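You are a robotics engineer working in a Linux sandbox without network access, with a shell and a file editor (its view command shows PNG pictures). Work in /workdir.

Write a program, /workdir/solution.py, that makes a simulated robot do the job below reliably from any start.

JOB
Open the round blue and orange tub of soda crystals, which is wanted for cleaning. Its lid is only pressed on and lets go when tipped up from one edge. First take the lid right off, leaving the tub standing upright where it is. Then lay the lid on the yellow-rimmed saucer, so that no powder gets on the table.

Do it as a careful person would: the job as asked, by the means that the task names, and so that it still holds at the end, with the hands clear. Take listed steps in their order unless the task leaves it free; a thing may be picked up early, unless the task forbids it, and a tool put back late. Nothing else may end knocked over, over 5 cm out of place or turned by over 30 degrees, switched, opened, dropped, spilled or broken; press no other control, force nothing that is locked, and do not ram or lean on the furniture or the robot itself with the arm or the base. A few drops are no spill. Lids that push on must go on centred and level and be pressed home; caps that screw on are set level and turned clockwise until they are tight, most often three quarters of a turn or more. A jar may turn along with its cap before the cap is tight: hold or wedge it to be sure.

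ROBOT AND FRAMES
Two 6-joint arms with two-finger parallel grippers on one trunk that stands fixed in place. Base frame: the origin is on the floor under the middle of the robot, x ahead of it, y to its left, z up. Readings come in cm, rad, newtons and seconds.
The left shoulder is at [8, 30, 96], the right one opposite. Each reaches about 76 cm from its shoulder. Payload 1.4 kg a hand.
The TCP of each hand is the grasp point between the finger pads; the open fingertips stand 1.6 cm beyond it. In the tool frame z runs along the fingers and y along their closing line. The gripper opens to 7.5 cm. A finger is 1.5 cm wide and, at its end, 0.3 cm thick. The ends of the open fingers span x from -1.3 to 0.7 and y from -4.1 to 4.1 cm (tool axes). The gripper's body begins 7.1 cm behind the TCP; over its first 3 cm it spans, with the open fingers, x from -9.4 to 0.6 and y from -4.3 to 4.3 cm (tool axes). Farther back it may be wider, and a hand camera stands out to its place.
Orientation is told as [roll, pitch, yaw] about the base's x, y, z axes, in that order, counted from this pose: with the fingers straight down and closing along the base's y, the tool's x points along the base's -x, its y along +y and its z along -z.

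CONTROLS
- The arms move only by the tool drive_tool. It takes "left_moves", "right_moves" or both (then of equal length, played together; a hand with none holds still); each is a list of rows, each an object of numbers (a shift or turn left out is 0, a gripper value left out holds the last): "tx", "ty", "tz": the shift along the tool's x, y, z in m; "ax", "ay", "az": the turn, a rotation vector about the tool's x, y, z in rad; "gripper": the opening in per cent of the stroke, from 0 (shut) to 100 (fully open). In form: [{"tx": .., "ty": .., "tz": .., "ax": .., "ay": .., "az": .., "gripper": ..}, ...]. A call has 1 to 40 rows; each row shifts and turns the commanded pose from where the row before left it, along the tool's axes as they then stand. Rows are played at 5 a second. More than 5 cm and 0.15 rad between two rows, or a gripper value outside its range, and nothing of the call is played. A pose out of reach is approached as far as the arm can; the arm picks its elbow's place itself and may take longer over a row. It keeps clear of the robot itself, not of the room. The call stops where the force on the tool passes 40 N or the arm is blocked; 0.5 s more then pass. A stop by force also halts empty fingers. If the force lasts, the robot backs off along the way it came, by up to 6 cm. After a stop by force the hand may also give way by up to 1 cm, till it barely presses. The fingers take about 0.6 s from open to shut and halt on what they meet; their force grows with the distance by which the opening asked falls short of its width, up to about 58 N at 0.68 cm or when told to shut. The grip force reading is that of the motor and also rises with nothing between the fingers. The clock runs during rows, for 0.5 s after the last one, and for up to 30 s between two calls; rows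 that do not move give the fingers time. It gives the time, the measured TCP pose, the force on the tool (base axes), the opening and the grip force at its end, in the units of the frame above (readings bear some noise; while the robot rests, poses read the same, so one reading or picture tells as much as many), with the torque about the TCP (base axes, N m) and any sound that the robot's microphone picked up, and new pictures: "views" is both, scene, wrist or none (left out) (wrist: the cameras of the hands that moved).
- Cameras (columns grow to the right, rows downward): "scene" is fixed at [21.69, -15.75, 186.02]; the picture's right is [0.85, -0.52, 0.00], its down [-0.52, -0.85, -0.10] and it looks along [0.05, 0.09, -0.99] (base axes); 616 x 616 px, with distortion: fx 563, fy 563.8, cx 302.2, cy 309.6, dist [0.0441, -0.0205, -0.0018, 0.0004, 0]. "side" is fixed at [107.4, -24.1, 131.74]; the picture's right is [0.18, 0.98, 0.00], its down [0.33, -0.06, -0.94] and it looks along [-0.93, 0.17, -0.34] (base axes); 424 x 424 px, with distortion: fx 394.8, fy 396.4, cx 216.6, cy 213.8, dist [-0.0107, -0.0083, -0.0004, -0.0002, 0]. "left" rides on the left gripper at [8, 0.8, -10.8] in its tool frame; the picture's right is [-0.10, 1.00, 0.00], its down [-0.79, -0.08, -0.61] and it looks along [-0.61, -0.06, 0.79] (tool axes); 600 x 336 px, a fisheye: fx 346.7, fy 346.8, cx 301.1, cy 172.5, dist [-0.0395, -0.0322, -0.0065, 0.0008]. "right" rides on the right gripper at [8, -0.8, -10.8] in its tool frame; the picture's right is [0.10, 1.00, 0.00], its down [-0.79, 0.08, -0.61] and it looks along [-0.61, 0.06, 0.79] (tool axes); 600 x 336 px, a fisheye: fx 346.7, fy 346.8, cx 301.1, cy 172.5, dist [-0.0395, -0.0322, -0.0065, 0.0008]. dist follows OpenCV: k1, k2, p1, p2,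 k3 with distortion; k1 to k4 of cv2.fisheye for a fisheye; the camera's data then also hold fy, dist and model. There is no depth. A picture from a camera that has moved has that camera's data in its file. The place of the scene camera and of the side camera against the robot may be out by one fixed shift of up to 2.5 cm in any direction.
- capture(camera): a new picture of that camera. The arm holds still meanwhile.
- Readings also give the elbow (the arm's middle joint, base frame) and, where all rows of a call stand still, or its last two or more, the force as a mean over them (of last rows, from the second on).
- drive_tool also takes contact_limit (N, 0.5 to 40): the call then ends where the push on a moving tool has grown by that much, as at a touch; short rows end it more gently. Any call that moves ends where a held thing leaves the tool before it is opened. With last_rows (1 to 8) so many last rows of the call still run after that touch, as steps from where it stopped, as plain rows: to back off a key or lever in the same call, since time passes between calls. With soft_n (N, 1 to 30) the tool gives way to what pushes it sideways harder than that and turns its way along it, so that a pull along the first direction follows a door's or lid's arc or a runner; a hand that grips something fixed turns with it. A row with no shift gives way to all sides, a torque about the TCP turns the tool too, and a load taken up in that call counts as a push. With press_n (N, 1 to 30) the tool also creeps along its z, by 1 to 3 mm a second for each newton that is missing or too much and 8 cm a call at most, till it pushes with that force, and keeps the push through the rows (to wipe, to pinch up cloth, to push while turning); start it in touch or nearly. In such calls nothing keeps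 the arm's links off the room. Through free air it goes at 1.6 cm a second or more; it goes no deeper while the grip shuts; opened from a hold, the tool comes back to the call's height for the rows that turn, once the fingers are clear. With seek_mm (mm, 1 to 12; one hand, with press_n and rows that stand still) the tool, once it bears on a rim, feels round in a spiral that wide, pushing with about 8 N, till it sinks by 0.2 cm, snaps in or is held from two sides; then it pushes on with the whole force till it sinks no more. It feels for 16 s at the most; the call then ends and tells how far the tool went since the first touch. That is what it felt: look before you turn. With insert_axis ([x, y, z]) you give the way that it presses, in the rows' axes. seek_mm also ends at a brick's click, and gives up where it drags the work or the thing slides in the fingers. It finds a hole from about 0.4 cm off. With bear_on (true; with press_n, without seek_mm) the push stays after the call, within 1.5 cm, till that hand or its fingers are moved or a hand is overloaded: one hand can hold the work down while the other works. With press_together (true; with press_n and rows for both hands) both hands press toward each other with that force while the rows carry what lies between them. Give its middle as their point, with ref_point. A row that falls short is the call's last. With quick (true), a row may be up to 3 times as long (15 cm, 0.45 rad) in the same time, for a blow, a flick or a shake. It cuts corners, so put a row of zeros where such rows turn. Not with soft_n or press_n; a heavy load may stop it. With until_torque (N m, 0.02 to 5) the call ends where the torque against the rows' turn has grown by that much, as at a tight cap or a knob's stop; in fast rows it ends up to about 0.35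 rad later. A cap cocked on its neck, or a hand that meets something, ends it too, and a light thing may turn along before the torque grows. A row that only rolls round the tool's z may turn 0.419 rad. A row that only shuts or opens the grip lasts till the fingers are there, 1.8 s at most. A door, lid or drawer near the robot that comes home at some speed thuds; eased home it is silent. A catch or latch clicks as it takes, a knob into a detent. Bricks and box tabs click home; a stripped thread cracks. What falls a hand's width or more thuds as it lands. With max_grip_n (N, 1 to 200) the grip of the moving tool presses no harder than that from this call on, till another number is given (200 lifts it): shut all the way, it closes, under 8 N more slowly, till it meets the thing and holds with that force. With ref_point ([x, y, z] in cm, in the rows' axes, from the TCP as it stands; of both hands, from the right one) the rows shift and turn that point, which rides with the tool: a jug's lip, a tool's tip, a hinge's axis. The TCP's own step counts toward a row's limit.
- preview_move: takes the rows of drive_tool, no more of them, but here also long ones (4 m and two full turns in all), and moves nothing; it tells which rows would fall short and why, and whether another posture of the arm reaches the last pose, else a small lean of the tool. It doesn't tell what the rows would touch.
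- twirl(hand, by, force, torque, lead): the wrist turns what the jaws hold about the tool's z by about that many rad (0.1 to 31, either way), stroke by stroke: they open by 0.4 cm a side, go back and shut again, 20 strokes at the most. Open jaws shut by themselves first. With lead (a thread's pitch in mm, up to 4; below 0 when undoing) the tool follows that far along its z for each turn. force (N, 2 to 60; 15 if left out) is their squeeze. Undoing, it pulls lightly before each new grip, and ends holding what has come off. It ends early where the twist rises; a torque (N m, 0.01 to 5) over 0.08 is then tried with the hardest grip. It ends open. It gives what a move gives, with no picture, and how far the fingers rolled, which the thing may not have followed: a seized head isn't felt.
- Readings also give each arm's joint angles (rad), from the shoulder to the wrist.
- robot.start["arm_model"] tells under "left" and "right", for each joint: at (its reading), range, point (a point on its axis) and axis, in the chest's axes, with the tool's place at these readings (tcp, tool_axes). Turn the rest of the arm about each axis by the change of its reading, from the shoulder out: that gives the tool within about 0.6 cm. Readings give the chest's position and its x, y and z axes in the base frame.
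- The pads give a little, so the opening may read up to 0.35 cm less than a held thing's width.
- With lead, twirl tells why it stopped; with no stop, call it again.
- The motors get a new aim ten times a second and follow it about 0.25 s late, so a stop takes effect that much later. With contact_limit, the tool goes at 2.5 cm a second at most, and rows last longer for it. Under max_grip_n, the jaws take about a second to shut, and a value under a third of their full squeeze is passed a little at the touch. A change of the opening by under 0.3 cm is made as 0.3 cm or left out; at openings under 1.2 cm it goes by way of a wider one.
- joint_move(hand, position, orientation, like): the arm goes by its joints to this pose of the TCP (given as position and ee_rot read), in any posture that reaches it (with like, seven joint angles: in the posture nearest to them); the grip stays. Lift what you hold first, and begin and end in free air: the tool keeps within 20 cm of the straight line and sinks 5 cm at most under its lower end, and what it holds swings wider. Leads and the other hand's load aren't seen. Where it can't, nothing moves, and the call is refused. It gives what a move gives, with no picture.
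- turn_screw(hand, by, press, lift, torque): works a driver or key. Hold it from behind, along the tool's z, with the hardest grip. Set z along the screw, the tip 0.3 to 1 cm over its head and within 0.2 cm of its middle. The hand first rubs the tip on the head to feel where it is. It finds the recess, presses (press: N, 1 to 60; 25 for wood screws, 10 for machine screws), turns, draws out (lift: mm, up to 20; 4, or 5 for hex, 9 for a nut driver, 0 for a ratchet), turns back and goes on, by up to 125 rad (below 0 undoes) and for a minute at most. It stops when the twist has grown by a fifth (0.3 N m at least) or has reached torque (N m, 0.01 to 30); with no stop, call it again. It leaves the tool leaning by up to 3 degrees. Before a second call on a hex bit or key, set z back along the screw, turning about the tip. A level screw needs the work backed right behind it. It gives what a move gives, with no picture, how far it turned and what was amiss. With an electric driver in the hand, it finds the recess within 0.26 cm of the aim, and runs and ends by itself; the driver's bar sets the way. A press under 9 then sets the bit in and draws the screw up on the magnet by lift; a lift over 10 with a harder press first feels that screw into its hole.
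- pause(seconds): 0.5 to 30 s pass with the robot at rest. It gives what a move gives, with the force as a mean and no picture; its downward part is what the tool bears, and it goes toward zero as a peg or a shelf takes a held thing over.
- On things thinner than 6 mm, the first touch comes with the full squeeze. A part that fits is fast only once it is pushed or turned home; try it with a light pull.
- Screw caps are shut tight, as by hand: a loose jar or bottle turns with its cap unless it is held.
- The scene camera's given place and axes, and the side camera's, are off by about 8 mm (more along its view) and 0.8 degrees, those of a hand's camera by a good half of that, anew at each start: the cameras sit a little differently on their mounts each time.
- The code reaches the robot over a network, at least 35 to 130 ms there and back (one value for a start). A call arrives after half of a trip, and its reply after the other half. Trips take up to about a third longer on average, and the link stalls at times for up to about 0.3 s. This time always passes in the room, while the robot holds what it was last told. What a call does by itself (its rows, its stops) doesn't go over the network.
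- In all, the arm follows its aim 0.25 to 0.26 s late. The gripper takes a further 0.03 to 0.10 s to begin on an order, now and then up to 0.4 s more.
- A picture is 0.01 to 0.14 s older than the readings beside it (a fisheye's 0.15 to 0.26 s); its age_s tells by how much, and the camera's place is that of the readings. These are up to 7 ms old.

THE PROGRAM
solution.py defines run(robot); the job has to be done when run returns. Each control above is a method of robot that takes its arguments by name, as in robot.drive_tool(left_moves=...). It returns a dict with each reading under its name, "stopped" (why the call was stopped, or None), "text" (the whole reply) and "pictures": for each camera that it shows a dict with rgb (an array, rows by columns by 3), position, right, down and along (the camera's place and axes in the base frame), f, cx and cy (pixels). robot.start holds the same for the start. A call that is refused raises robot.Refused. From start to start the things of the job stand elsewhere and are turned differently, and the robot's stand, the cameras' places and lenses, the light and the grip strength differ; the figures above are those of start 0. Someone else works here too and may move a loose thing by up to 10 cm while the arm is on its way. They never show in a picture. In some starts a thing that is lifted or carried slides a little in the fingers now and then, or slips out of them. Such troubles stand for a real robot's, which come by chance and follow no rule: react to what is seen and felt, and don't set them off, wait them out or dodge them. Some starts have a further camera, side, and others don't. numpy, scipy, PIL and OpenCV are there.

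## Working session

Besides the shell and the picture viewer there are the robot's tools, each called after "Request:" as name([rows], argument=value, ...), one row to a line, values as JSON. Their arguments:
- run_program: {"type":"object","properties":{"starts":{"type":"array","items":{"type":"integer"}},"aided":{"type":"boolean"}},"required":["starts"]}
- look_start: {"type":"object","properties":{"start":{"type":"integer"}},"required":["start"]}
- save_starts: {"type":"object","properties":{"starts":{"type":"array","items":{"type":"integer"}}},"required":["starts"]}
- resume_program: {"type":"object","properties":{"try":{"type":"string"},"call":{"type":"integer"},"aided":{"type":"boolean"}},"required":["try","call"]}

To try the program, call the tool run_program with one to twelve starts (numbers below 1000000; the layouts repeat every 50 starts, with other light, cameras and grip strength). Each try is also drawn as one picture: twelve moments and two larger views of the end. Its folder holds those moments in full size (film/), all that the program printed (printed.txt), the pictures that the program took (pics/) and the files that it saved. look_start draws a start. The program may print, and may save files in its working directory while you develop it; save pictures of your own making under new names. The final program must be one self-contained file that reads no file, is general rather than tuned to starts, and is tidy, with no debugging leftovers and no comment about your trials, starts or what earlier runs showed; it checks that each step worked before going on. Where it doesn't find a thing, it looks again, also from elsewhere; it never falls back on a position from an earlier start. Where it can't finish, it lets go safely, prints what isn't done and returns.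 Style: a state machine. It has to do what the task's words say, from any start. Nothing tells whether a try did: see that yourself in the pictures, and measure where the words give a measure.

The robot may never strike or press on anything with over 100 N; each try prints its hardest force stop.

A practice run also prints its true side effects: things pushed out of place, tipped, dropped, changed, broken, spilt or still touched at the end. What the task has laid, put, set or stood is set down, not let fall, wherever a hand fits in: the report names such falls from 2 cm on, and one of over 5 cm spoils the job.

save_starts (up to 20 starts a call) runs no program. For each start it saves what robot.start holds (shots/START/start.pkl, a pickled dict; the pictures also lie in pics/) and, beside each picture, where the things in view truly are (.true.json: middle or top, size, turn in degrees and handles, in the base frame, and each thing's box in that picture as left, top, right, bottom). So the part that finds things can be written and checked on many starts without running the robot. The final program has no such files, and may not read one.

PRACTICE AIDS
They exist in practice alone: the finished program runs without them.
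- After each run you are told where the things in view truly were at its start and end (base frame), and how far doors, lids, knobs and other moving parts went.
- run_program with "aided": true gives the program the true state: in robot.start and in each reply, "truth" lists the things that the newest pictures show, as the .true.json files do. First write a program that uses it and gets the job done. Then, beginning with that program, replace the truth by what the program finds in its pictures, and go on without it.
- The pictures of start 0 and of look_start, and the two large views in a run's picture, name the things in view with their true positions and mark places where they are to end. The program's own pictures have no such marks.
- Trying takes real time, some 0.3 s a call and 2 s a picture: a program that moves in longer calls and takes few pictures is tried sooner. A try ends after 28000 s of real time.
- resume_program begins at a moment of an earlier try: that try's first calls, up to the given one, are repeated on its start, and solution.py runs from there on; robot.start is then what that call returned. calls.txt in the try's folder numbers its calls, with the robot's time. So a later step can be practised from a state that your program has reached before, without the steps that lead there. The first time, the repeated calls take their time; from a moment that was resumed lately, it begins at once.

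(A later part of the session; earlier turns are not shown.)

```bash
cd /workdir; cat src/e_job.py; cat dev/dbg.py; cat pl.sh show.py
```

```text
# ---------------------------------------------------------------- the job

class Job:
    """The state machine: each state is a method that returns the next one, or None at the end."""

    def __init__(self, robot):
        self.robot = robot
        self.arms = Arms(robot)
        self.layout = None
        self.ways = ()  # the approaches in use
        self.failed = []  # approaches that came to nothing
        self.squeezes = []  # those still to be tried in the present approach
        self.laying = None
        self.lid_loose = False
        self.setbacks = 0

    # ------------------------------------------------------------ helpers

    def top(self, arm):
        return self.layout.tub + arm.offset

    def travel(self, goals, widths=None, pace=3.5):
        """Move over the things to these joint angles; an arm without a goal goes home."""
        paths = {}
        for arm in self.arms.both:
            floor = self.top(arm)[2] + 3.5 if self.layout else arm.kin.lowest(arm.home)
            if arm in goals or np.abs(arm.aim - arm.home).max() > 0.05:
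                paths[arm] = arm.overhead(goals.get(arm, arm.home), floor)
        if paths:
            self.arms.drive(paths, widths, pace=pace)

    def views(self):
        """Pictures of the table: from the fixed cameras, again with the arms aside, then from the hands."""
        fixed = [camera for camera in ("scene", "side") if camera in self.robot.start["pictures"]]
        for swing in (0.0, 0.3):
            self.travel({arm: arm.home + [swing * np.sign(arm.kin.point[0, 1]), 0, 0, 0, 0, 0]
                         for arm in self.arms.both})
            for camera in fixed:
                yield Picture(self.robot.capture(camera=camera)["pictures"][camera])

    def locate(self, arm, outline, guess, span):
        """Where a level thing is in the arm's readings, or None; also learns how these lean."""
        fit = search(arm.picture(), outline, arm.apparent(guess), arm.lean @ UP, span)
        if fit is None:
            return None
        arm.lean = turn(np.cross(UP, fit.normal))
        return arm.actual(fit.top)

    def find_tub(self, arm, span):
        """Correct the tub's place by the hand's camera; gives the size of the correction."""
        before, top = self.top(arm), self.locate(arm, tub_outline, self.top(arm), span)
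        if top is None:
            raise Setback("the tub is not where it was")
        arm.offset = top - self.layout.tub
        return np.linalg.norm(top - before)

    def sight(self, plan):
        """Plan the approaches, look at the tub from their lookouts, and plan anew from what is seen."""
        for look in range(3):
            self.ways = plan(self.arms.both, self.layout, self.failed)
            self.travel({way.arm: way.arm.angles(*way.lookout(self.top(way.arm))) for way in self.ways},
                        {way.arm: way.width if look else STROKE for way in self.ways})
            if max([self.find_tub(way.arm, 8.0) for way in self.ways]) < 2.0 and look:
                return

    def move_to(self, gap, **options):
        """Take the fingertips straight to this distance from the tub's wall."""
        self.arms.drive({way.arm: way.arm.straight(*way.pose(self.top(way.arm), gap))
                         for way in self.ways}, **options)

    def touch(self, gap):
        """Line the fingertips up by sight, then bring them slowly to the wall."""
        for way in self.ways:
            for _ in range(3):
                change = self.find_tub(way.arm, 2.5)
                self.arms.settle({way.arm: way.pose(self.top(way.arm), 1.8)}, 0.4)
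                if change < 0.5:
                    break
        self.arms.settle({way.arm: way.pose(self.top(way.arm), 0.9) for way in self.ways}, pace=1.0)
        self.move_to(gap, pace=0.4)

    def lid_gap(self, arm, seated):
        """How far the lid's near edge stands above its seat on the upright tub; nan if unclear."""
        picture, top, normal = arm.picture(), arm.apparent(self.top(arm)), arm.lean @ UP
        tub = fit_outline(picture, tub_outline if seated else body_outline, top, normal,
                          (14, 8, 4, 3) if seated else (9, 5))
        body = fit_outline(picture, body_outline, tub.top, tub.normal, (6, 3), 0.3, 0.02)
        return lid_rise(picture, body) if body.share > 0.6 else np.nan

    # ------------------------------------------------------------ states

    def survey(self):
        """Find the tub and the saucer."""
        for picture in self.views():
            discs = find_discs(picture, 95.0)[:2]
            if len(discs) < 2:
                continue
            lid, saucer = sorted(discs, key=lambda disc: -disc.band)
            tub = lid.at_height(self.layout.tub[2]) if self.layout else lid.placed(LID_RADIUS)
            self.layout = Layout(tub, saucer.at_height(tub[2] - TUB_HEIGHT + SAUCER_HEIGHT))
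            for arm in self.arms.both:
                arm.offset[:2] = 0
            return self.sight_lid if self.lid_loose else self.sight_tub
        raise Setback("the tub and the saucer are not both in view")

    def sight_tub(self):
        self.sight(plan_clamp)
        self.move_to(STANDOFF, widths={way.arm: way.width for way in self.ways}, pace=1.5)
        most = min(WRIST_GIVE / np.linalg.norm(way.give(way.arm.q)[3:]) for way in self.ways)
        self.squeezes = sorted({min(squeeze, most) for squeeze in SQUEEZES})
        return self.clamp

    def clamp(self):
        """Squeeze the tub's wall between the two hands."""
        self.touch(-0.1)
        self.unloaded = {way.arm: way.arm.aim for way in self.ways}
        touches, squeeze = [way.arm.tip for way in self.ways], self.squeezes.pop(0)
        for force in np.linspace(0, squeeze, int(squeeze / 3.5) + 2)[1:]:
            self.arms.drive({way.arm: [self.unloaded[way.arm] + force * way.give(way.arm.q)]
                             for way in self.ways}, rest=0)
            if any(np.linalg.norm(way.arm.tip - tip) > 2.2 for way, tip in zip(self.ways, touches)):
                self.arms.drive({arm: [aim] for arm, aim in self.unloaded.items()}, rest=0)
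                raise Setback("the tub slides between the hands")
        return self.pry

    def pry(self):
        """Open the jaws under the lid's skirt until its edge comes up, and ease it down again."""
        arm, width = self.ways[0].arm, PRY_WIDTH
        for step in (0.8, 0.6, 0.6, 0.6, 0.6):
            width += step
            self.arms.drive({arm: [arm.shifted(UP * step / 2)]}, {arm: width}, rest=0)
            self.lid_loose = self.lid_gap(arm, True) > 0.3
            if self.lid_loose:
                break
        self.arms.drive({arm: [arm.shifted(UP * (PRY_WIDTH - width) / 2)]}, {arm: PRY_WIDTH}, rest=0)
        return self.unclamp

    def unclamp(self):
        self.arms.drive({arm: [aim] for arm, aim in self.unloaded.items()}, pace=1.0, rest=0)
        self.move_to(STANDOFF + 0.5, pace=1.0)
        if self.lid_loose:
            return self.survey
        if self.squeezes:
            return self.clamp
        raise Setback("the lid does not let go")

    def sight_lid(self):
        self.sight(plan_pinch)
        self.move_to(STANDOFF, widths={way.arm: way.width for way in self.ways}, pace=1.5)
        return self.pinch

    def pinch(self):
        """Take the loose lid by its rim."""
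        arm = self.ways[0].arm
        self.touch(-0.4)
        self.arms.grip(arm, 0.0, max_grip_n=30, rest=3)
        if not 0.5 < arm.width < 1.3:
            self.arms.grip(arm, PINCH_WIDTH)
            raise Setback("the fingers missed the lid's rim")
        return self.lift

    def lift(self):
        """Lift the lid, seeing to it that the tub stays behind."""
        way = self.ways[0]
        arm, seat = way.arm, way.arm.tip
        for rise in (1.3, 2.0):
            self.arms.drive({arm: arm.straight(seat + rise * UP, way.axes)}, pace=0.5)
            if self.lid_gap(arm, False) > 0.5:
                arm.holds_lid = True
                self.arms.drive({arm: arm.straight(seat + 5 * UP, way.axes)}, pace=0.8)
                return self.carry
        self.arms.drive({arm: arm.straight(seat, way.axes)}, pace=0.5)
        self.arms.grip(arm, PINCH_WIDTH)
        self.lid_loose = False
        raise Setback("the lid does not come off")

    def carry(self):
        """Bring the lid over the saucer and line it up by sight."""
        arm = self.ways[0].arm
        _, self.laying = plan_lay(arm, self.layout, np.sign(arm.axes[2, 1]))
        saucer = self.layout.saucer + arm.offset
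        goal = arm.angles(*self.laying.pose(saucer, 14.0, 0.0))
        self.arms.drive({arm: arm.overhead(goal, self.top(arm)[2] - 1)}, pace=2.0)
        self.arms.drive({arm: arm.straight(*self.laying.pose(saucer, 13.0))}, pace=2.0)
        for rise, span in ((7.0, 8.0), (4.5, 2.5), (4.0, 2.5)):
            saucer = self.locate(arm, saucer_outline, saucer, span)
            if saucer is None:
                raise Setback("the saucer is not where it was")
            self.arms.settle({arm: self.laying.pose(saucer, rise)}, 0.4, pace=1.5)
        self.saucer = saucer
        return self.lay

    def lay(self):
        """Set the lid's far edge down, open, and let its near edge slide off the lower finger."""
        arm, pose = self.ways[0].arm, self.laying.pose
        self.arms.drive({arm: arm.straight(*pose(self.saucer, 2.3))}, pace=0.5)
        self.arms.grip(arm, 1.7)
        arm.holds_lid = False
        self.arms.drive({arm: arm.straight(*pose(self.saucer, 1.0, LEAVE_DIP))}, pace=0.5)
        self.arms.drive({arm: arm.straight(*pose(self.saucer, 1.5, LEAVE_DIP, 3.0))}, pace=0.5)
        return self.check

    def check(self):
        arm = self.ways[0].arm
        self.arms.drive({arm: arm.straight(*self.laying.pose(self.saucer, 11.0, LEAVE_DIP, 5.0))},
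                        {arm: STROKE})
        self.locate(arm, lid_outline, self.saucer + 0.6 * UP, 4.0)
        self.locate(arm, saucer_outline, self.saucer, 2.5)
        self.travel({})
        return None

    def recover(self):
        """Get the hands clear of the things and begin again with a fresh look."""
        self.setbacks += 1
        self.failed += self.ways
        self.arms.drive({arm: arm.straight(arm.tip - 3 * unit(level(arm.axes[:, 2])), arm.lean.T @ arm.axes)
                         for arm in (way.arm for way in self.ways)}, pace=1.0)
        self.ways = ()
        return self.survey if self.setbacks < 4 else None


def run(robot):
    job = Job(robot)
    state = job.survey
    while state is not None:
        print(state.__name__)
        try:
            state = state()
        except Setback as setback:
            print("Not done:", setback)
            state = job.recover if state != job.recover and job.ways else None


# ------------------------------------------------ dev logging
import pickle, time
np.set_printoptions(precision=2, suppress=True, linewidth=200)
LAST = {}
_print = print; LOG = []
def print(*a):
    t = ' '.join(str(x) for x in a); LOG.append(t)
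    if t.startswith(('Not done', '!')): _print(t[:150])
def _truth(r):
    t = r.get('truth')
    if not t: return ''
    if isinstance(t, dict): t = t.get('things', t)
    LAST.update({x['name']: x for x in t}); T = {x['name']: x for x in t}
    return ' '.join(f"{k[:4]}{T[k]['centre']}t{T[k]['tilt']}y{T[k]['yaw']:.0f}" for k in ('soda crystals tub', 'lid', 'saucer') if k in T).replace(', ', ',')
class Spy:
    def __init__(s, robot): s.r = robot; s.start = robot.start; s.Refused = robot.Refused; s.n = 0
    def __getattr__(s, k): return getattr(s.r, k)
    def capture(s, **kw):
        r = s.r.capture(**kw); s.n += 1; print(f'  #{s.n} cap', kw['camera'], _truth(r)); return r
    def drive_tool(s, **kw):
        r = s.r.drive_tool(**kw); s.n += 1; s.last = r; s.kw = kw
        snd = [l for l in r['text'].split('\n') if 'sound' in l.lower() or 'short' in l.lower()]
        if r['stopped'] or snd: print(f'  #{s.n} STOP', r['stopped'], snd)
        return r
JL = []
_drive = Arms.drive
def drive(s, paths, widths=None, **kw):
    before = {a: (a.aim.copy(), a.q.copy()) for a in paths}
    try: _drive(s, paths, widths, **kw)
    finally:
        for a in paths: JL.append(dict(n=s.robot.n, hand=a.hand, aim0=before[a][0], q0=before[a][1], aim=a.aim.copy(), q=a.q.copy(), path=np.array(paths[a]), F=s.robot.last[a.hand + '_wrist_force']))
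        r = s.robot.last; o = f"  #{s.robot.n} t{r['time_s']:.0f}"
        for a in paths:
            p, R = a.kin.pose(a.aim)
            o += f" | {a.hand[0]} {a.tip} e{a.position - p} w{a.width:.2f} F{np.round(r[a.hand + '_wrist_force']).astype(int)} m{a.kin.margin(a.q):.2f}"
        print(o, _truth(r))
Arms.drive = drive
def _pack(p):
    if not hasattr(p, 'pk'): p.pk = {**{k: v for k, v in p.__dict__.items() if k not in ('rgb', 'hidden', 'channels')}, 'rgb': cv2.imencode('.png', p.rgb.astype(np.uint8))[1], 'hidden': cv2.imencode('.png', p.hidden)[1]}
    return p.pk
_fit = fit_outline
FITS = []
def fit_outline(picture, outline, top, normal=UP, *aa, **kw):
    f = _fit(picture, outline, top, normal, *aa, **kw)
    print(f'     fit {outline.__name__[:-8]} {f.top} d{f.top - top} n{np.degrees(f.normal[:2])} {f.found} {f.share:.2f}')
    FITS.append(dict(n=ROBOT.n, outline=outline.__name__, top=top, normal=normal, kw=kw, fit=(f.top, f.normal, f.found, f.share), pic=_pack(picture), truth=dict(LAST)))
    return f
def _wrap(cls, name):
    g = getattr(cls, name)
    def h(*a, **k):
        v = g(*a, **k); print('     ' + name, v); return v
    setattr(cls, name, h)
_wrap(Job, 'locate'); _wrap(Job, 'lid_gap')
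def push_of(arm):
    G = np.column_stack([arm.kin.give(arm.q, e) for e in np.eye(3)]); w = 1 / FRICTION_LAG
    return np.linalg.lstsq(G * w[:, None], (arm.aim - arm.q) * w, rcond=None)[0]
_clamp = Job.clamp
def clamp(s):
    s.sq = s.squeezes[0]; v = _clamp(s); print('   SQUEEZE', s.sq, [(push_of(w.arm).round(0), np.linalg.norm((w.arm.aim - w.arm.q)[3:]).round(2)) for w in s.ways]); return v
Job.clamp = clamp
_pry = Job.pry
SUM = []
def pry(s):
    v = _pry(s); print('   POPPED', s.lid_loose, s.sq); SUM.append(f"Q{s.sq:.0f}{'+' if s.lid_loose else '-'}"); return v
Job.pry = pry
_pc = plan_clamp
def _desc(a): return f"{a.arm.hand} in {np.degrees(azimuth_of(a.ahead)):.0f} hd {np.degrees(azimuth_of(a.axes[:,2])):.0f} dip {-np.degrees(np.arcsin(a.axes[2,2])):.0f} s{a.axes[2,1]:.2f} off{a.arm.offset}"
def plan_clamp(arms, layout, *a):
    r = _pc(arms, layout, *a); print('   PLAN', layout.tub, layout.saucer, _desc(r[0]), '|', _desc(r[1]), [round(w.hardship(layout), 1) for w in r]); return r
_pp = plan_pinch
def plan_pinch(arms, layout, *a):
    r = _pp(arms, layout, *a); print('   PLAN', layout.tub, layout.saucer, _desc(r[0])); return r
_fd = find_discs
def find_discs(p, *a):
    r = _fd(p, *a); print('     discs', [(d.centre[:2].round(1), round(float(d.radius), 2), round(float(d.score), 2), round(float(d.band))) for d in r]); return r
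_run = run
def run(robot):
    global ROBOT
    ROBOT = Spy(robot); print(_truth(robot.start))
    try: _run(ROBOT)
    except Exception:
        import traceback; print('! ' + traceback.format_exc()[-140:]); LOG.append(traceback.format_exc())
    finally: print('!', *SUM); open('log.txt', 'w').write('\n'.join(LOG) + '\n'); pickle.dump(FITS, open('fits.pkl', 'wb')); pickle.dump(JL, open('joints.pkl', 'wb'))
#!/bin/sh
# pl.sh RUN_START [pattern] [width]: compact log, e.g. pl.sh 17_4
d=/workdir/runs/$(printf %03d ${1%_*})_start${1#*_}; f=$d/log.txt; [ -f $f ] || f=$d/printed.txt
if [ -n "$S" ]; then e='s/ soda\[[^]]*\]t[0-9]*y[-0-9]*//'; else e='s/ sauc\[[^]]*\]t[0-9]*y[-0-9]*//'; fi
sed -e "$e" -e 's/\(\.[0-9][0-9]\)[0-9]*/\1/g' -e 's/  */ /g' -e 's/\[ /[/g' -e 's/ \]/]/g' $f | grep -E "${2:-.}" | cut -c1-${3:-200}
exec(open('/workdir/dev/dv.py').read())
# show.py RUN [call numbers]: overlays of the fits
F=load_fits(sys.argv[1]); want=[int(a) for a in sys.argv[2:]]; ims={}
sc=1.0 if len({f['n'] for f in F if not want or f['n'] in want})>4 else 1.5
for f in F:
    if want and f['n'] not in want: continue
    p=unpack(f['pic']); o=globals()[f['outline']]; first=f['n'] not in ims
    ims[f['n']]=im=draw(p,o,*f['fit'][:2],scale=sc,col=(0,255,0) if first else (255,0,255),im=ims.get(f['n']))
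    cv2.putText(im,f"#{f['n']} {f['fit'][2]} {f['fit'][3]:.2f}",(5,15 if first else 32),0,0.5,(0,255,255),1)
grid(list(ims.values()),3 if sc==1 else 2)
```

```bash
cd /workdir; for f in dv t10 t23 t24 x3 x4; do echo "--- $f"; cat dev/$f.py; done; ls runs | tail -30
```

```text
--- dv
import pickle,json,time,glob,sys,os
for f in ('a_head','b_vis','c_kin'): exec(open(f'/workdir/src/{f}.py').read())
np.set_printoptions(precision=2,suppress=True,linewidth=170)
def load_pic(path):
    d=json.load(open(path[:-4]+'.json')); d['rgb']=cv2.imread(path)[:,:,::-1]; return d
def draw(p,outline,top,normal,scale=1.5,col=(0,255,0),im=None):
    if im is None:
        im=p.rgb[:,:,::-1].copy(); im[p.hidden>0]=im[p.hidden>0]*0.7+[60,0,60]
        im=cv2.resize(im.astype(np.uint8),None,fx=scale,fy=scale,interpolation=cv2.INTER_CUBIC)
    for pts,_,_,keep,_ in outline(p.position,top,normal):
        for u in p.project(pts[keep]): cv2.circle(im,tuple(np.round((u+.5)*scale-.5).astype(int)),1,col,-1)
    return im
def grid(ims,n,out='/workdir/v/a.png'):
    H=max(i.shape[0] for i in ims); W=max(i.shape[1] for i in ims)
    ims=[np.pad(i,((0,H-i.shape[0]),(0,W-i.shape[1]),(0,0))) for i in ims]
    while len(ims)%n: ims.append(ims[0]*0)
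    cv2.imwrite(out,np.vstack([np.hstack(ims[k:k+n]) for k in range(0,len(ims),n)]))

def unpack(d):
    p=Picture.__new__(Picture); p.__dict__.update(d); p.rgb=cv2.imdecode(d['rgb'],1).astype(np.float32); p.hidden=cv2.imdecode(d['hidden'],0); p.channels={}; return p
def load_fits(run):
    a,_,b=str(run).partition("_"); return pickle.load(open(glob.glob(f"/workdir/runs/{int(a):03d}_start{b or chr(42)}/fits.pkl")[0],"rb"))
--- t10
exec(open('dev/dv.py').read()); exec(open('src/d_plan.py').read())
class A: solve=Arm.solve
def desc(a,lay):
    tip,R=a.pose(lay.tub); q=a.arm.kin.solve(tip-a.arm.lean@R@TIP,a.arm.lean@R); g=a.give(q)*24; c,r=a.arm.kin.balls(q)
    lo=(c[1:,2]-r[1:]).min()-88.6
    ram=t.get('ramekin'); rm=np.maximum(np.hypot(*(c-ram)[:,:2].T)-4.2,c[:,2]-93.1)-r
    return f"{a.arm.hand[0]} p{np.degrees(azimuth_of(a.push+1e-3*a.ahead)):4.0f} h{np.degrees(azimuth_of(R[:,2])):4.0f} d{-np.degrees(np.arcsin(R[2,2])):3.0f} s{R[2,1]:4.1f} m{a.arm.kin.margin(q):.2f} g{np.linalg.norm(g[3:]):.2f} c{a.hardship(lay):.1f} lo{lo:.1f} ram{rm.min():3.0f}"
ims=[]
for i in (map(int,sys.argv[1:]) if sys.argv[1:] else range(36)):
    s=pickle.load(open(f'shots/{i}/start.pkl','rb'))
    t={}
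    for f in glob.glob(f'shots/{i}/pics/*.true.json'): t.update({x['name']:np.array(x['centre']) for x in json.load(open(f))['things']})
    t.setdefault('ramekin',np.array([200.,0,0]))
    arms=[]
    for h in HANDS:
        a=A(); a.hand=h; a.kin=Kinematics(s,h); a.offset=np.zeros(3); a.lean=turn([0,-float(os.environ.get('LEAN',0)),0]); arms.append(a)
    tub,sau=t['lid']+.5*UP,t['saucer']+UP
    lay=Layout(tub,sau); t0=time.time()
    try:
        p,b=plan_clamp(arms,lay,[]); n,=plan_pinch(arms,lay,[]); c,l=plan_lay(n.arm,lay,np.sign(n.axes[2,1]))
        print(f'{i:2d}',lay.tub[:2].round(),desc(p,lay),'|',desc(b,lay),'|',desc(n,lay)[:1],desc(n,lay)[8:30],f'lay{np.degrees(l.azimuth):.0f} c{c:.1f} {time.time()-t0:.0f}s')
    except Setback as e: print(i,lay.tub,e)

--- t23
exec(open('dev/dv.py').read()); exec(open('src/d_plan.py').read())
class A: pass
s=pickle.load(open('shots/2/start.pkl','rb'))
arms=[]
for h in HANDS:
    a=A(); a.hand=h; a.kin=Kinematics(s,h); a.offset=np.zeros(3); a.lean=turn([0,-float(os.environ.get('LEAN',0)),0]); arms.append(a)
print(arms[0].kin.links, arms[0].kin.wrist, arms[0].kin.point[0], arms[1].kin.point[0])
tub=np.array([float(sys.argv[1]),float(sys.argv[2]),99.7]); lay=Layout(tub,tub+[0,30,-9.2])
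def m(w,pose):
    tip,R=pose; q=w.arm.kin.solve(tip-w.arm.lean@R@TIP,w.arm.lean@R); return w.arm.kin.margin(q),q
for az in np.arange(-125,-50,7.5):
    o=f'{az:6.1f}'
    for arm,a in zip(arms,(az,az+180)):
        for f in (pry_ways,brace_ways):
            b=max(((min(m(w,w.pose(tub))[0],m(w,w.pose(tub,3.1))[0]),i,w) for i,(c,w) in enumerate(f(arm,np.radians(a)))),key=lambda x:x[:2])
            w=b[2]; q=m(w,w.pose(tub))[1]
            o+=f" | {arm.hand[0]} {f.__name__[:3]} m{b[0]:5.2f} look{m(w,w.lookout(tub))[0]:5.2f} h{np.degrees(azimuth_of(w.axes[:,2])):4.0f} q2 {q[2] if q is not None else 0:.2f} q4 {q[4] if q is not None else 0:.2f}"
    print(o)
--- t24
exec(open('dev/dv.py').read())
import re
rows=[]
for d in sorted(glob.glob('runs/02[3-9]*/joints.pkl')+glob.glob('runs/0[3-9]*/joints.pkl')):
    st=int(d.split('start')[1].split('/')[0]); s=pickle.load(open(f'shots/{st%50}/start.pkl','rb')); K={h:Kinematics(s,h) for h in HANDS}
    log=open(d.replace('joints.pkl','log.txt')).read(); J=pickle.load(open(d,'rb'))
    stops={int(n):(h,why) for n,row,h,why in re.findall(r'#(\d+) STOP stopped in row (\d+) \((\w+) hand\): the arm was blocked ?(\(\w+)?',log)}
    for j in J:
        k=K[j['hand']]; bl=j['n'] in stops
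        if bl and stops[j['n']][0]!=j['hand']: continue
        aim=j['path'][-1] if bl else j['aim']; q=j['q0'] if bl else j['q']
        (p,R),(p2,R2)=k.pose(aim),k.pose(q)
        lag=p-p2; L=np.linalg.norm(lag)
        if L<3 and not bl: continue
        pos,tool,pts,ax=k.chain(q); Jv=np.cross(ax,pos-pts).T; Jw=ax.T
        C=Jv@np.diag(1/STIFFNESS/100)@Jv.T; dd=lag/L
        J6=np.vstack([Jv,Jw]); dq6=np.linalg.solve(J6,np.r_[lag,turn_vector(R@R2.T)])
        W=np.linalg.solve(J6.T,100*STIFFNESS*(aim-q))
        rad=unit(pos-k.point[1])
        f=dict(lag=L,Cinv=np.linalg.norm(np.linalg.solve(C,lag)),dCd=L/(dd@C@dd),W=np.linalg.norm(W[:3]),dq6=np.abs(dq6).max(),rad=lag@rad,z=(R2.T@lag)[2],rot=np.linalg.norm(turn_vector(R@R2.T)),q2=q[2],aim2=aim[2],cmax=np.linalg.eigvalsh(C)[-1],cmin=np.linalg.eigvalsh(C)[0]*100)
        rows.append((bl,f"{d[5:-11]} #{j['n']}",f))
ok=[r[2] for r in rows if not r[0]]
print('ok max',{k:round(max(f[k] for f in ok),2) for k in ok[0]})
for r in rows:
    if r[0]: print(r[1],{k:round(float(v),2) for k,v in r[2].items()})
print('ok with small q2')
for r in sorted([r for r in rows if not r[0] and r[2]['q2']<0.8],key=lambda r:-r[2]['lag'])[:12]: print(r[1],{k:round(float(v),2) for k,v in r[2].items()})
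--- x3
_st = Job.sight_tub
def sight_tub(s):
    v = _st(s); s.squeezes = [6, 9, 12, 15, 18, 22]; return v
Job.sight_tub = sight_tub
_un = Job.unclamp
def unclamp(s):
    v = _un(s); return None if s.lid_loose else v
Job.unclamp = unclamp
--- x4
import pickle
np.set_printoptions(precision=2, suppress=True, linewidth=200)
def run(robot):
    now = robot.start
    s = pickle.load(open('/workdir/shots/2/start.pkl', 'rb'))
    class R:
        start = s
        def drive_tool(self, **k):
            self.last = robot.drive_tool(**k); return self.last
    r = R(); arms = Arms(r); L, Rt = arms.both
    J = pickle.load(open('/workdir/runs/026_start2/joints.pkl', 'rb'))
    aim = {(j['n'], j['hand']): j['aim'] for j in J}
    for a in arms.both: a.read(now); a.aim = aim[15, a.hand]
    per = {a: (aim[18, a.hand] - aim[15, a.hand]) / 9 for a in arms.both}
    D = []
    def meas(aim, q):
        pos, tool, pts, ax = L.kin.chain(q); Jv = np.cross(ax, pos - pts).T
        C = Jv @ np.diag(1 / STIFFNESS / 100) @ Jv.T; lag = L.kin.pose(aim)[0] - pos
        return f"{np.linalg.norm(lag):.1f}/{np.linalg.norm(np.linalg.solve(C, lag)):.0f}"
    def trial(name, fs, mod=1, add=0, rest=0, full=False):
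        base = {a: a.aim.copy() for a in arms.both}; o = []
        for f in fs:
            tgt = {a: base[a] + f * (per[a] * mod + add if a is L else per[a]) for a in arms.both}
            q = L.q; t0 = r.last['time_s'] if hasattr(r, 'last') else 0
            try:
                arms.drive({a: [t] for a, t in tgt.items()}, rest=rest, pace=4.9)
            except Setback as e:
                print(name, *o, 'BLOCK', f, meas(tgt[L], q), str(e)[:18], round(r.last['time_s'] - t0, 2))
                if full: print(r.last['text'][-500:])
                return
            o.append(meas(L.aim, L.q) + str(np.round(r.last['left_wrist_force']).astype(int)).replace('  ', ' '))
        print(name, *o, 'passed'); arms.drive({a: [b] for a, b in base.items()})
    trial('hold', [4, 8, 8, 8, 8.2, 8, 8.2, 8.4, 8.6, 8.8, 9, 9.2, 9.4, 9.6, 9.8, 10, 10.3, 10.6, 11, 11.5, 12], rest=3, full=True)
    trial('big', [4, 8, 12, 15])
    trial('big2', [5, 10, 15])
    trial('big3', [2, 7, 13, 13, 13])
022_start4
022_start7
023_start0
023_start7
024_start0
024_start29
025_start0
025_start2
025_start21
025_start29
025_start4
025_start6
026_start1
026_start12
026_start2
026_start21
026_start29
026_start5
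026_start6
026_start9
027_start2
028_start2
029_start1
029_start13
029_start15
029_start20
029_start5
029_start9
030_start2
031_start2
```

```bash
cd /workdir; ./pl.sh 26_1 . 220
```

```text
soda[47.8,-18.1,94.0]t0y87 lid[47.8,-18.1,99.2]t0y87
survey
 #1 t4 | l [33.51 30.17 107.04] e[-0.27 0. 0.04] w7.51 F[-1 1 0] m0.18 | r [28.29 -46.3 107.05] e[-0.13 0.09 0.04] w7.51 F[-2 3 -3] m0.18 soda[47.8,-18.1,94.0]t0y87 lid[47.8,-18.1,99.2]t0y87
 #2 cap scene soda[47.8,-18.1,94.0]t0y87 lid[47.8,-18.1,99.2]t0y87
 discs [(array([39.2, 16.2]), 6.75, 1.35, 7), (array([49.2, -18.2]), 6.12, 1.32, 43)]
sight_tub
 PLAN [48.09 -17.76 98.33] [40.64 17.61 89.13] left in -95 hd -85 dip -4 s0.96 off[0. 0. 0.] | right in 75 hd 75 dip 36 s0.00 off[0. 0. 0.] [np.float64(0.2), np.float64(0.3)]
 #3 t12 | l [49.36 -7.02 108.68] e[0.18 0.14 0.84] w7.51 F[0 0 2] m0.34 | r [42.6 -29.81 103.49] e[-0.17 -0.19 0.17] w7.51 F[-3 1 -1] m0.21 soda[47.8,-18.1,94.0]t0y87 lid[47.8,-18.1,99.2]t0y87
 #4 cap left soda[47.8,-18.1,94.0]t0y87 lid[47.8,-18.1,99.2]t0y87
 fit tub [46. -22.41 100.06] d[0.51 1.11 0.42] n[-4.86 3.26] 155 0.53
 fit tub [47.68 -19.24 100.97] d[1.23 2.09 0.89] n[-6.61 1.34] 240 0.98
 locate [46.79 -19.06 100.94]
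 #5 cap right soda[47.8,-18.1,94.0]t0y87 lid[47.8,-18.1,99.2]t0y87
 fit tub [48.02 -18.22 100.02] d[-0.63 -0.28 -0.31] n[-7.05 2.56] 246 0.99
 locate [47.59 -18.07 99.9]
 PLAN [48.09 -17.76 98.33] [40.64 17.61 89.13] left in -102 hd -92 dip -4 s0.96 off[-1.3 -1.31 2.61] | right in 78 hd 78 dip 36 s0.00 off[-0.51 -0.31 1.57] [np.float64(0.1), np.float64(0.3)]
 #6 t18 | l [49.18 -8.57 110.71] e[-0.07 0.13 0.26] w1.30 F[-4 2 1] m0.22 | r [42.84 -30.14 104.69] e[0.07 0.01 -0.19] w7.51 F[3 -2 2] m0.22 soda[47.8,-18.1,94.0]t0y87 lid[47.8,-18.1,99.2]t0y87
 #7 cap left soda[47.8,-18.1,94.0]t0y87 lid[47.8,-18.1,99.2]t0y87
 fit tub [48.02 -19.18 101.07] d[-0.04 -0.24 -0.03] n[-6.61 1.99] 209 0.97
 locate [46.9 -18.84 100.9]
 #8 cap right soda[47.8,-18.1,94.0]t0y87 lid[47.8,-18.1,99.2]t0y87
 fit tub [48.2 -18.63 100.22] d[-0.03 0.02 -0.19] n[-7.12 2.83] 236 0.98
 locate [47.64 -18.4 100.17]
 #9 t22 | l [49.24 -10.79 98.16] e[0. 0.41 0.27] w1.30 F[-3 3 2] m0.25 | r [46.08 -24.91 96.41] e[-0.03 0.08 0.75] w7.51 F[0 -1 2] m0.41 soda[47.8,-18.1,94.0]t0y87 lid[47.8,-18.1,99.2]t0y87
clamp
 #10 cap left soda[47.8,-18.1,94.0]t0y87 lid[47.8,-18.1,99.2]t0y87
 fit tub [46.28 -19.01 101.25] d[-0.3 -0.27 0.36] n[-6.63 1.9] 131 0.85
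 locate [46.65 -19.12 101.3]
 #11 t23 | l [48.65 -12.16 98.35] e[-0.1 0.29 -0.86] w1.30 F[-2 2 -1] m0.27 soda[47.8,-18.1,94.0]t0y87 lid[47.8,-18.1,99.2]t0y87
 #12 cap left soda[47.8,-18.1,94.0]t0y87 lid[47.8,-18.1,99.2]t0y87
 fit tub [46.32 -18.93 101.36] d[0.01 0.09 0.08] n[-6.61 2.02] 119 0.83
 locate [46.66 -19.04 101.37]
 #13 t24 | l [48.98 -11.9 98.49] e[0.02 -0.11 -0.57] w1.30 F[3 -3 -2] m0.28 soda[47.8,-18.1,94.0]t0y87 lid[47.8,-18.1,99.2]t0y87
 #14 cap right soda[47.8,-18.1,94.0]t0y87 lid[47.8,-18.1,99.2]t0y87
 fit tub [47.07 -17.81 100.35] d[-0.11 0.41 0.34] n[-7.51 1.44] 117 0.87
 locate [47.59 -17.91 100.36]
 #15 t25 | r [46.25 -23.85 96.38] e[0.04 -0.24 -0.32] w7.51 F[4 -2 1] m0.40 soda[47.8,-18.1,94.0]t0y87 lid[47.8,-18.1,99.2]t0y87
 #16 cap right soda[47.8,-18.1,94.0]t0y87 lid[47.8,-18.1,99.2]t0y87
 fit tub [47.05 -17.76 100.63] d[-0.02 0.05 0.28] n[-7.78 1.17] 103 0.82
 locate [47.62 -17.85 100.61]
 #17 t26 | r [46.37 -23.79 96.62] e[-0.13 -0.13 -0.68] w7.51 F[0 0 -2] m0.39 soda[47.8,-18.1,94.0]t0y87 lid[47.8,-18.1,99.2]t0y87
 #18 t28 | l [48.52 -12.77 98.45] e[-0.12 0.28 0.36] w1.30 F[-4 2 2] m0.29 | r [46.62 -22.81 97.] e[0.1 -0.06 -0.12] w7.51 F[5 -2 0] m0.39 soda[47.8,-18.1,94.0]t0y87 lid[47.8,-18.1,99.2]t0y87
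 #19 t29 | r [46.28 -22.86 96.49] e[-0.03 0.01 0.38] w7.51 F[-4 2 0] m0.40 soda[47.8,-18.1,94.0]t0y87 lid[47.8,-18.1,99.2]t0y87
 #20 t30 | r [46.44 -22.82 96.71] e[-0.22 -0.1 -0.59] w7.51 F[0 0 -2] m0.39 soda[47.8,-18.1,94.0]t0y87 lid[47.8,-18.1,99.2]t0y87
 #21 t31 | l [48.61 -13.56 98.65] e[0.12 0.59 0.55] w1.30 F[-4 5 2] m0.31 | r [46.81 -22.12 96.85] e[0.03 -0.33 -0.19] w7.51 F[4 -2 1] m0.40 soda[47.8,-18.1,94.0]t0y86 lid[47.8,-18.1,99.2]t0y86
 #22 t32 | l [48.59 -13.73 98.64] e[1.15 1.29 0.55] w1.30 F[-7 8 4] m0.31 | r [46.81 -22.04 96.78] e[0.19 -1.11 -0.24] w7.51 F[1 -5 2] m0.40 soda[47.9,-18.2,94.0]t0y85 lid[47.9,-18.2,99.2]t0y85
 #23 t33 | l [48.5 -13.82 98.66] e[2.12 2.05 0.59] w1.30 F[-3 11 2] m0.30 | r [46.82 -21.9 96.8] e[0.38 -1.83 -0.22] w7.51 F[5 -10 2] m0.41 soda[47.9,-18.2,94.0]t0y85 lid[47.9,-18.2,99.2]t0y85
 #24 t34 | l [48.4 -13.93 98.71] e[3.09 2.75 0.65] w1.30 F[3 11 1] m0.30 | r [46.8 -21.83 96.74] e[0.57 -2.6 -0.28] w7.51 F[2 -9 3] m0.40 soda[47.9,-18.2,94.0]t0y85 lid[47.9,-18.2,99.2]t0y85
 #25 t34 | l [48.31 -14.05 98.72] e[4.07 3.42 0.68] w1.28 F[-1 15 1] m0.30 | r [46.78 -21.73 96.71] e[0.76 -3.33 -0.32] w7.51 F[-2 -10 1] m0.40 soda[47.9,-18.2,94.0]t0y85 lid[47.9,-18.2,99.2]t0y85
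 #26 t35 | l [48.23 -14.14 98.71] e[5.07 4.08 0.68] w1.28 F[1 17 2] m0.30 | r [46.76 -21.62 96.7] e[0.95 -4.03 -0.34] w7.51 F[0 -13 3] m0.40 soda[47.9,-18.3,94.0]t0y85 lid[47.9,-18.3,99.2]t0y85
 #27 t36 | l [48.14 -14.23 98.71] e[6.08 4.72 0.7] w1.28 F[-3 23 4] m0.30 | r [46.76 -21.55 96.72] e[1.19 -4.77 -0.34] w7.51 F[-2 -16 4] m0.40 soda[47.9,-18.3,94.0]t0y85 lid[47.9,-18.3,99.2]t0y85
 SQUEEZE 18.0 [(array([-3., -18., -1.]), np.float64(0.08)), (array([4., 16., -4.]), np.float64(0.12))]
pry
 #28 t37 | l [48.23 -14.21 99.09] e[6.16 4.74 0.67] w2.05 F[2 20 0] m0.31 soda[47.9,-18.3,94.0]t0y85 lid[47.9,-18.3,99.2]t0y85
 #29 cap left soda[47.9,-18.3,94.0]t0y85 lid[47.9,-18.3,99.2]t0y85
 fit tub [45.7 -19.63 101.38] d[-0.7 -0.67 0.04] n[-6.48 2.14] 135 0.85
 fit body [45.69 -19.6 101.39] d[-0.01 0.03 0.01] n[-6.55 2.29] 85 0.84
 lid_gap -2.22e-16
 #30 t38 | l [48.24 -14.24 98.9] e[6.17 4.71 0.19] w2.63 F[4 19 -1] m0.30 soda[47.9,-18.3,94.0]t0y85 lid[47.9,-18.3,99.2]t0y85
 #31 cap left soda[47.9,-18.3,94.0]t0y85 lid[47.9,-18.3,99.2]t0y85
 fit tub [45.69 -19.66 101.44] d[-0.69 -0.71 0.1] n[-6.66 2.13] 145 0.90
 fit body [45.69 -19.62 101.45] d[0. 0.03 0.01] n[-6.68 2.32] 88 0.87
 lid_gap -0.04
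 #32 t40 | l [48.27 -14.26 98.65] e[6.2 4.69 -0.35] w3.19 F[4 17 -1] m0.30 soda[47.9,-18.3,94.0]t0y85 lid[47.9,-18.3,99.2]t0y85
 #33 cap left soda[47.9,-18.3,94.0]t0y85 lid[47.9,-18.3,99.2]t0y85
 fit tub [45.7 -19.68 101.46] d[-0.65 -0.73 0.13] n[-6.71 2.12] 142 0.88
 fit body [45.71 -19.65 101.48] d[0.01 0.03 0.01] n[-6.68 2.32] 87 0.85
 lid_gap -2.22e-16
 #34 t41 | l [48.3 -14.31 98.53] e[6.24 4.63 -0.78] w3.87 F[2 18 -2] m0.31 soda[47.9,-18.4,94.0]t0y85 lid[47.9,-18.3,99.5]t2y86
 #35 cap left soda[47.9,-18.4,94.0]t0y85 lid[47.9,-18.3,99.5]t2y86
 fit tub [45.77 -19.57 101.54] d[-0.57 -0.64 0.21] n[-6.34 2.99] 102 0.62
 fit body [45.73 -19.66 101.5] d[-0.04 -0.09 -0.04] n[-6.54 2.44] 87 0.85
 lid_gap 0.23
 #36 t43 | l [48.39 -14.34 98.79] e[6.32 4.6 -0.81] w4.45 F[5 17 -2] m0.31 soda[47.9,-18.4,94.0]t0y86 lid[47.9,-18.3,99.6]t4y86
 #37 cap left soda[47.9,-18.4,94.0]t0y86 lid[47.9,-18.3,99.6]t4y86
 fit tub [45.8 -19.66 101.51] d[-0.57 -0.71 0.19] n[-6.2 2.65] 96 0.55
 fit body [45.75 -19.68 101.49] d[-0.05 -0.02 -0.02] n[-6.51 2.49] 91 0.88
 lid_gap 0.71
 #38 t44 | l [48. -14.43 97.18] e[5.92 4.53 -0.79] w1.24 F[2 18 1] m0.31 soda[47.9,-18.4,94.0]t0y86 lid[47.9,-18.4,99.4]t1y86
 POPPED True 18.0
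unclamp
 #39 t47 | l [48.57 -13.88 97.19] e[0.08 0.28 -0.88] w1.26 F[-4 2 0] m0.31 | r [46.91 -22.28 96.66] e[0.11 -0.48 -0.36] w7.51 F[4 -3 2] m0.42 soda[47.9,-18.4,94.0]t0y85 lid[47.9,-18.4,99.4]t1y86
 #40 t48 | l [49.19 -10.76 98.23] e[0.19 -0.2 -0.76] w1.24 F[4 -2 -1] m0.25 | r [46.05 -24.85 96.65] e[-0.03 0.12 0.05] w7.51 F[-4 3 -1] m0.39 soda[47.9,-18.4,94.0]t0y85 lid[47.9,-18.4,99.3]t0y84
survey
 #41 t55 | l [33.95 29.89 106.74] e[0.17 -0.26 -0.26] w1.24 F[0 0 -1] m0.19 | r [28.48 -46.36 106.91] e[0.06 0.03 -0.1] w7.51 F[3 -1 3] m0.18 soda[47.9,-18.4,94.0]t0y85 lid[47.9,-18.4,99.3]t0y84
 #42 cap scene soda[47.9,-18.4,94.0]t0y85 lid[47.9,-18.4,99.3]t0y84
 discs [(array([49.5, -18.5]), 6.12, 1.36, 41), (array([39.2, 16.2]), 6.75, 1.35, 7)]
sight_lid
 PLAN [48.33 -18. 98.33] [40.64 17.61 89.13] right in 45 hd 45 dip 2 s1.00 off[0. 0. 2.28]
 #43 t61 | r [39.74 -24.29 110.2] e[0.23 -0.27 0.09] w7.51 F[1 0 0] m0.19 soda[47.9,-18.4,94.0]t0y85 lid[47.9,-18.4,99.3]t0y84
 #44 cap right soda[47.9,-18.4,94.0]t0y85 lid[47.9,-18.4,99.3]t0y84
 fit tub [47.04 -18.73 101.87] d[-2.19 -0.03 0.46] n[-7.03 3.53] 192 0.91
 locate [45.99 -18.2 101.4]
 PLAN [48.33 -18. 98.33] [40.64 17.61 89.13] right in 38 hd 38 dip 2 s1.00 off[-2.35 -0.2 3.07]
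 #45 t63 | r [36.46 -23.11 110.95] e[0.02 -0.11 0.05] w2.84 F[1 -3 1] m0.30 soda[47.9,-18.4,94.0]t0y85 lid[47.9,-18.4,99.3]t0y84
 #46 cap right soda[47.9,-18.4,94.0]t0y85 lid[47.9,-18.4,99.3]t0y84
 fit tub [47.29 -19.01 102.62] d[0.38 0.23 -0.2] n[-6.92 3.59] 253 0.95
 locate [46.23 -18.46 101.65]
 #47 t66 | r [39.74 -23.3 101.09] e[-0.03 -0.02 0.24] w2.84 F[1 -2 -2] m0.25 soda[47.9,-18.4,94.0]t0y85 lid[47.9,-18.4,99.3]t0y84
pinch
 #48 cap right soda[47.9,-18.4,94.0]t0y85 lid[47.9,-18.4,99.3]t0y84
 fit tub [45.84 -18.31 102.36] d[-0.29 0.1 0.24] n[-6.57 3.55] 96 0.75
 fit tub [45.84 -18.31 102.36] d[-0.59 0.11 0.09] n[-6.56 3.56] 96 0.75
 fit tub [45.83 -18.31 102.36] d[1.96 0.04 0.05] n[-6.61 3.56] 96 0.75
 fit tub [45.18 -20.6 102.35] d[0.5 0.43 -0.07] n[-6.43 2.6] 78 0.43
 locate [45.96 -18.38 101.96]
 #49 t68 | r [40.11 -22.78 101.68] e[-0.18 0.08 -0.27] w2.84 F[1 -2 -3] m0.26 soda[47.9,-18.4,94.0]t0y85 lid[47.9,-18.4,99.3]t0y84
 #50 t69 | r [40.93 -22.25 101.4] e[-0.22 0.06 0.03] w2.84 F[-4 0 0] m0.28 soda[47.9,-18.4,94.0]t0y85 lid[47.9,-18.4,99.3]t0y84
 #51 t71 | r [41.76 -21.51 101.75] e[-0.4 0. 0.2] w2.84 F[-5 -2 1] m0.31 soda[48.2,-18.2,94.0]t0y85 lid[48.2,-18.2,99.3]t0y84
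 #52 t73 | r [41.92 -21.49 101.55] e[-0.24 0.02 0.01] w0.86 F[-2 -2 -1] m0.32 soda[48.4,-18.1,94.0]t0y86 lid[48.4,-18.1,99.4]t1y84
lift
 #53 t75 | r [41.94 -21.55 102.9] e[-0.07 -0.04 -0.4] w0.86 F[1 0 -2] m0.34 soda[48.4,-18.1,94.0]t0y86 lid[48.4,-18.1,100.7]t1y84
 #54 cap right soda[48.4,-18.1,94.0]t0y86 lid[48.4,-18.1,100.7]t1y84
 fit body [46.74 -17.99 102.38] d[0.68 0.44 0.15] n[-7.12 2.8] 70 0.91
 fit body [46.77 -17.98 102.36] d[0.04 0.02 -0.01] n[-6.98 2.86] 69 0.90
 lid_gap 1.43
 #55 t77 | r [41.84 -21.4 106.52] e[-0.13 0.06 -0.43] w0.86 F[1 -1 -3] m0.41 soda[48.4,-18.1,94.0]t0y86 lid[48.2,-17.9,104.3]t0y84
carry
 #56 t81 | r [37.38 11.88 107.14] e[0. -0.3 0.37] w0.86 F[-3 -1 -1] m0.52 soda[48.4,-18.1,94.0]t0y86 lid[40.5,16.8,104.1]t4y126
 #57 t82 | r [37.33 12.23 105.49] e[0.12 -0.1 -0.85] w0.86 F[-2 -2 -3] m0.58 soda[48.4,-18.1,94.0]t0y86 lid[39.8,16.5,101.2]t18y127
 #58 cap right soda[48.4,-18.1,94.0]t0y86 lid[39.8,16.5,101.2]t18y127
 fit saucer [40.43 17.97 93.54] d[1.99 0.93 -1.29] n[-7.43 -4.45] 66 1.00
 locate [38.83 17.01 92.83]
 #59 t84 | r [37.99 11.94 99.81] e[0.07 0.11 0.57] w0.86 F[0 0 0] m0.54 soda[48.4,-18.1,94.0]t0y86 lid[40.7,16.7,96.2]t10y126
 #60 cap right soda[48.4,-18.1,94.0]t0y86 lid[40.7,16.7,96.2]t10y126
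 fit saucer [39.57 17.26 93.36] d[-0.13 -0.27 -0.05] n[-7.56 -4.65] 65 1.00
 locate [38.68 16.72 92.8]
 #61 t86 | r [37.58 11.66 97.08] e[-0.07 0.13 0.39] w0.86 F[2 2 0] m0.54 soda[48.4,-18.1,94.0]t0y86 lid[40.3,16.5,93.5]t10y127
 #62 cap right soda[48.4,-18.1,94.0]t0y86 lid[40.3,16.5,93.5]t10y127
 fit saucer [39.72 17.37 93.13] d[0.52 0.33 -0.28] n[-8.5 -4.32] 47 0.85
 locate [39.08 17.04 92.44]
 #63 t87 | r [38.15 12.05 96.42] e[-0.21 -0.09 0.16] w0.86 F[-4 -3 2] m0.54 soda[48.4,-18.1,94.0]t0y86 lid[41.0,16.7,92.9]t10y126
lay
 #64 t89 | r [38.31 12.02 95.33] e[0.17 0.15 1.09] w0.86 F[0 1 5] m0.54 soda[48.4,-18.1,94.0]t0y86 lid[41.1,16.8,91.9]t9y126
 #65 t90 | r [38.22 12.03 95.03] e[0.08 0.16 0.8] w1.66 F[0 0 2] m0.54 soda[48.4,-18.1,94.0]t0y86 lid[41.1,16.7,91.5]t6y126
 #66 t91 | r [38.25 12.16 93.7] e[0.06 -0. -0.29] w1.66 F[-2 -2 -1] m0.63 soda[48.4,-18.1,94.0]t0y86 lid[41.0,16.5,90.7]t4y123
 #67 t94 | r [37.59 9. 93.65] e[0.14 0.21 -0.36] w1.66 F[3 3 -2] m0.61 soda[48.4,-18.1,94.0]t0y86 lid[40.9,16.3,90.7]t3y122
check
 #68 t95 | r [37.21 6.99 103.55] e[-0.06 0.07 -0.67] w7.51 F[-1 2 -2] m0.59 soda[48.4,-18.1,94.0]t0y86 lid[40.9,16.3,90.7]t3y122
 #69 cap right soda[48.4,-18.1,94.0]t0y86 lid[40.9,16.3,90.7]t3y122
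 fit lid [41.2 18.16 94.19] d[0.37 0.37 -0.31] n[-8.86 -5.55] 132 0.96
 locate [39.64 17.18 92.66]
 #70 cap right soda[48.4,-18.1,94.0]t0y86 lid[40.9,16.3,90.7]t3y122
 fit saucer [41.58 18.24 93.06] d[0.89 0.19 -0.81] n[-8.83 -9.38] 51 0.88
 locate [39.78 16.33 90.83]
 #71 t100 | r [28.53 -46.35 106.88] e[0.11 0.04 -0.13] w7.51 F[2 0 0] m0.19 soda[48.4,-18.1,94.0]t0y86 lid[40.9,16.3,90.7]t3y122
! Q18+
```

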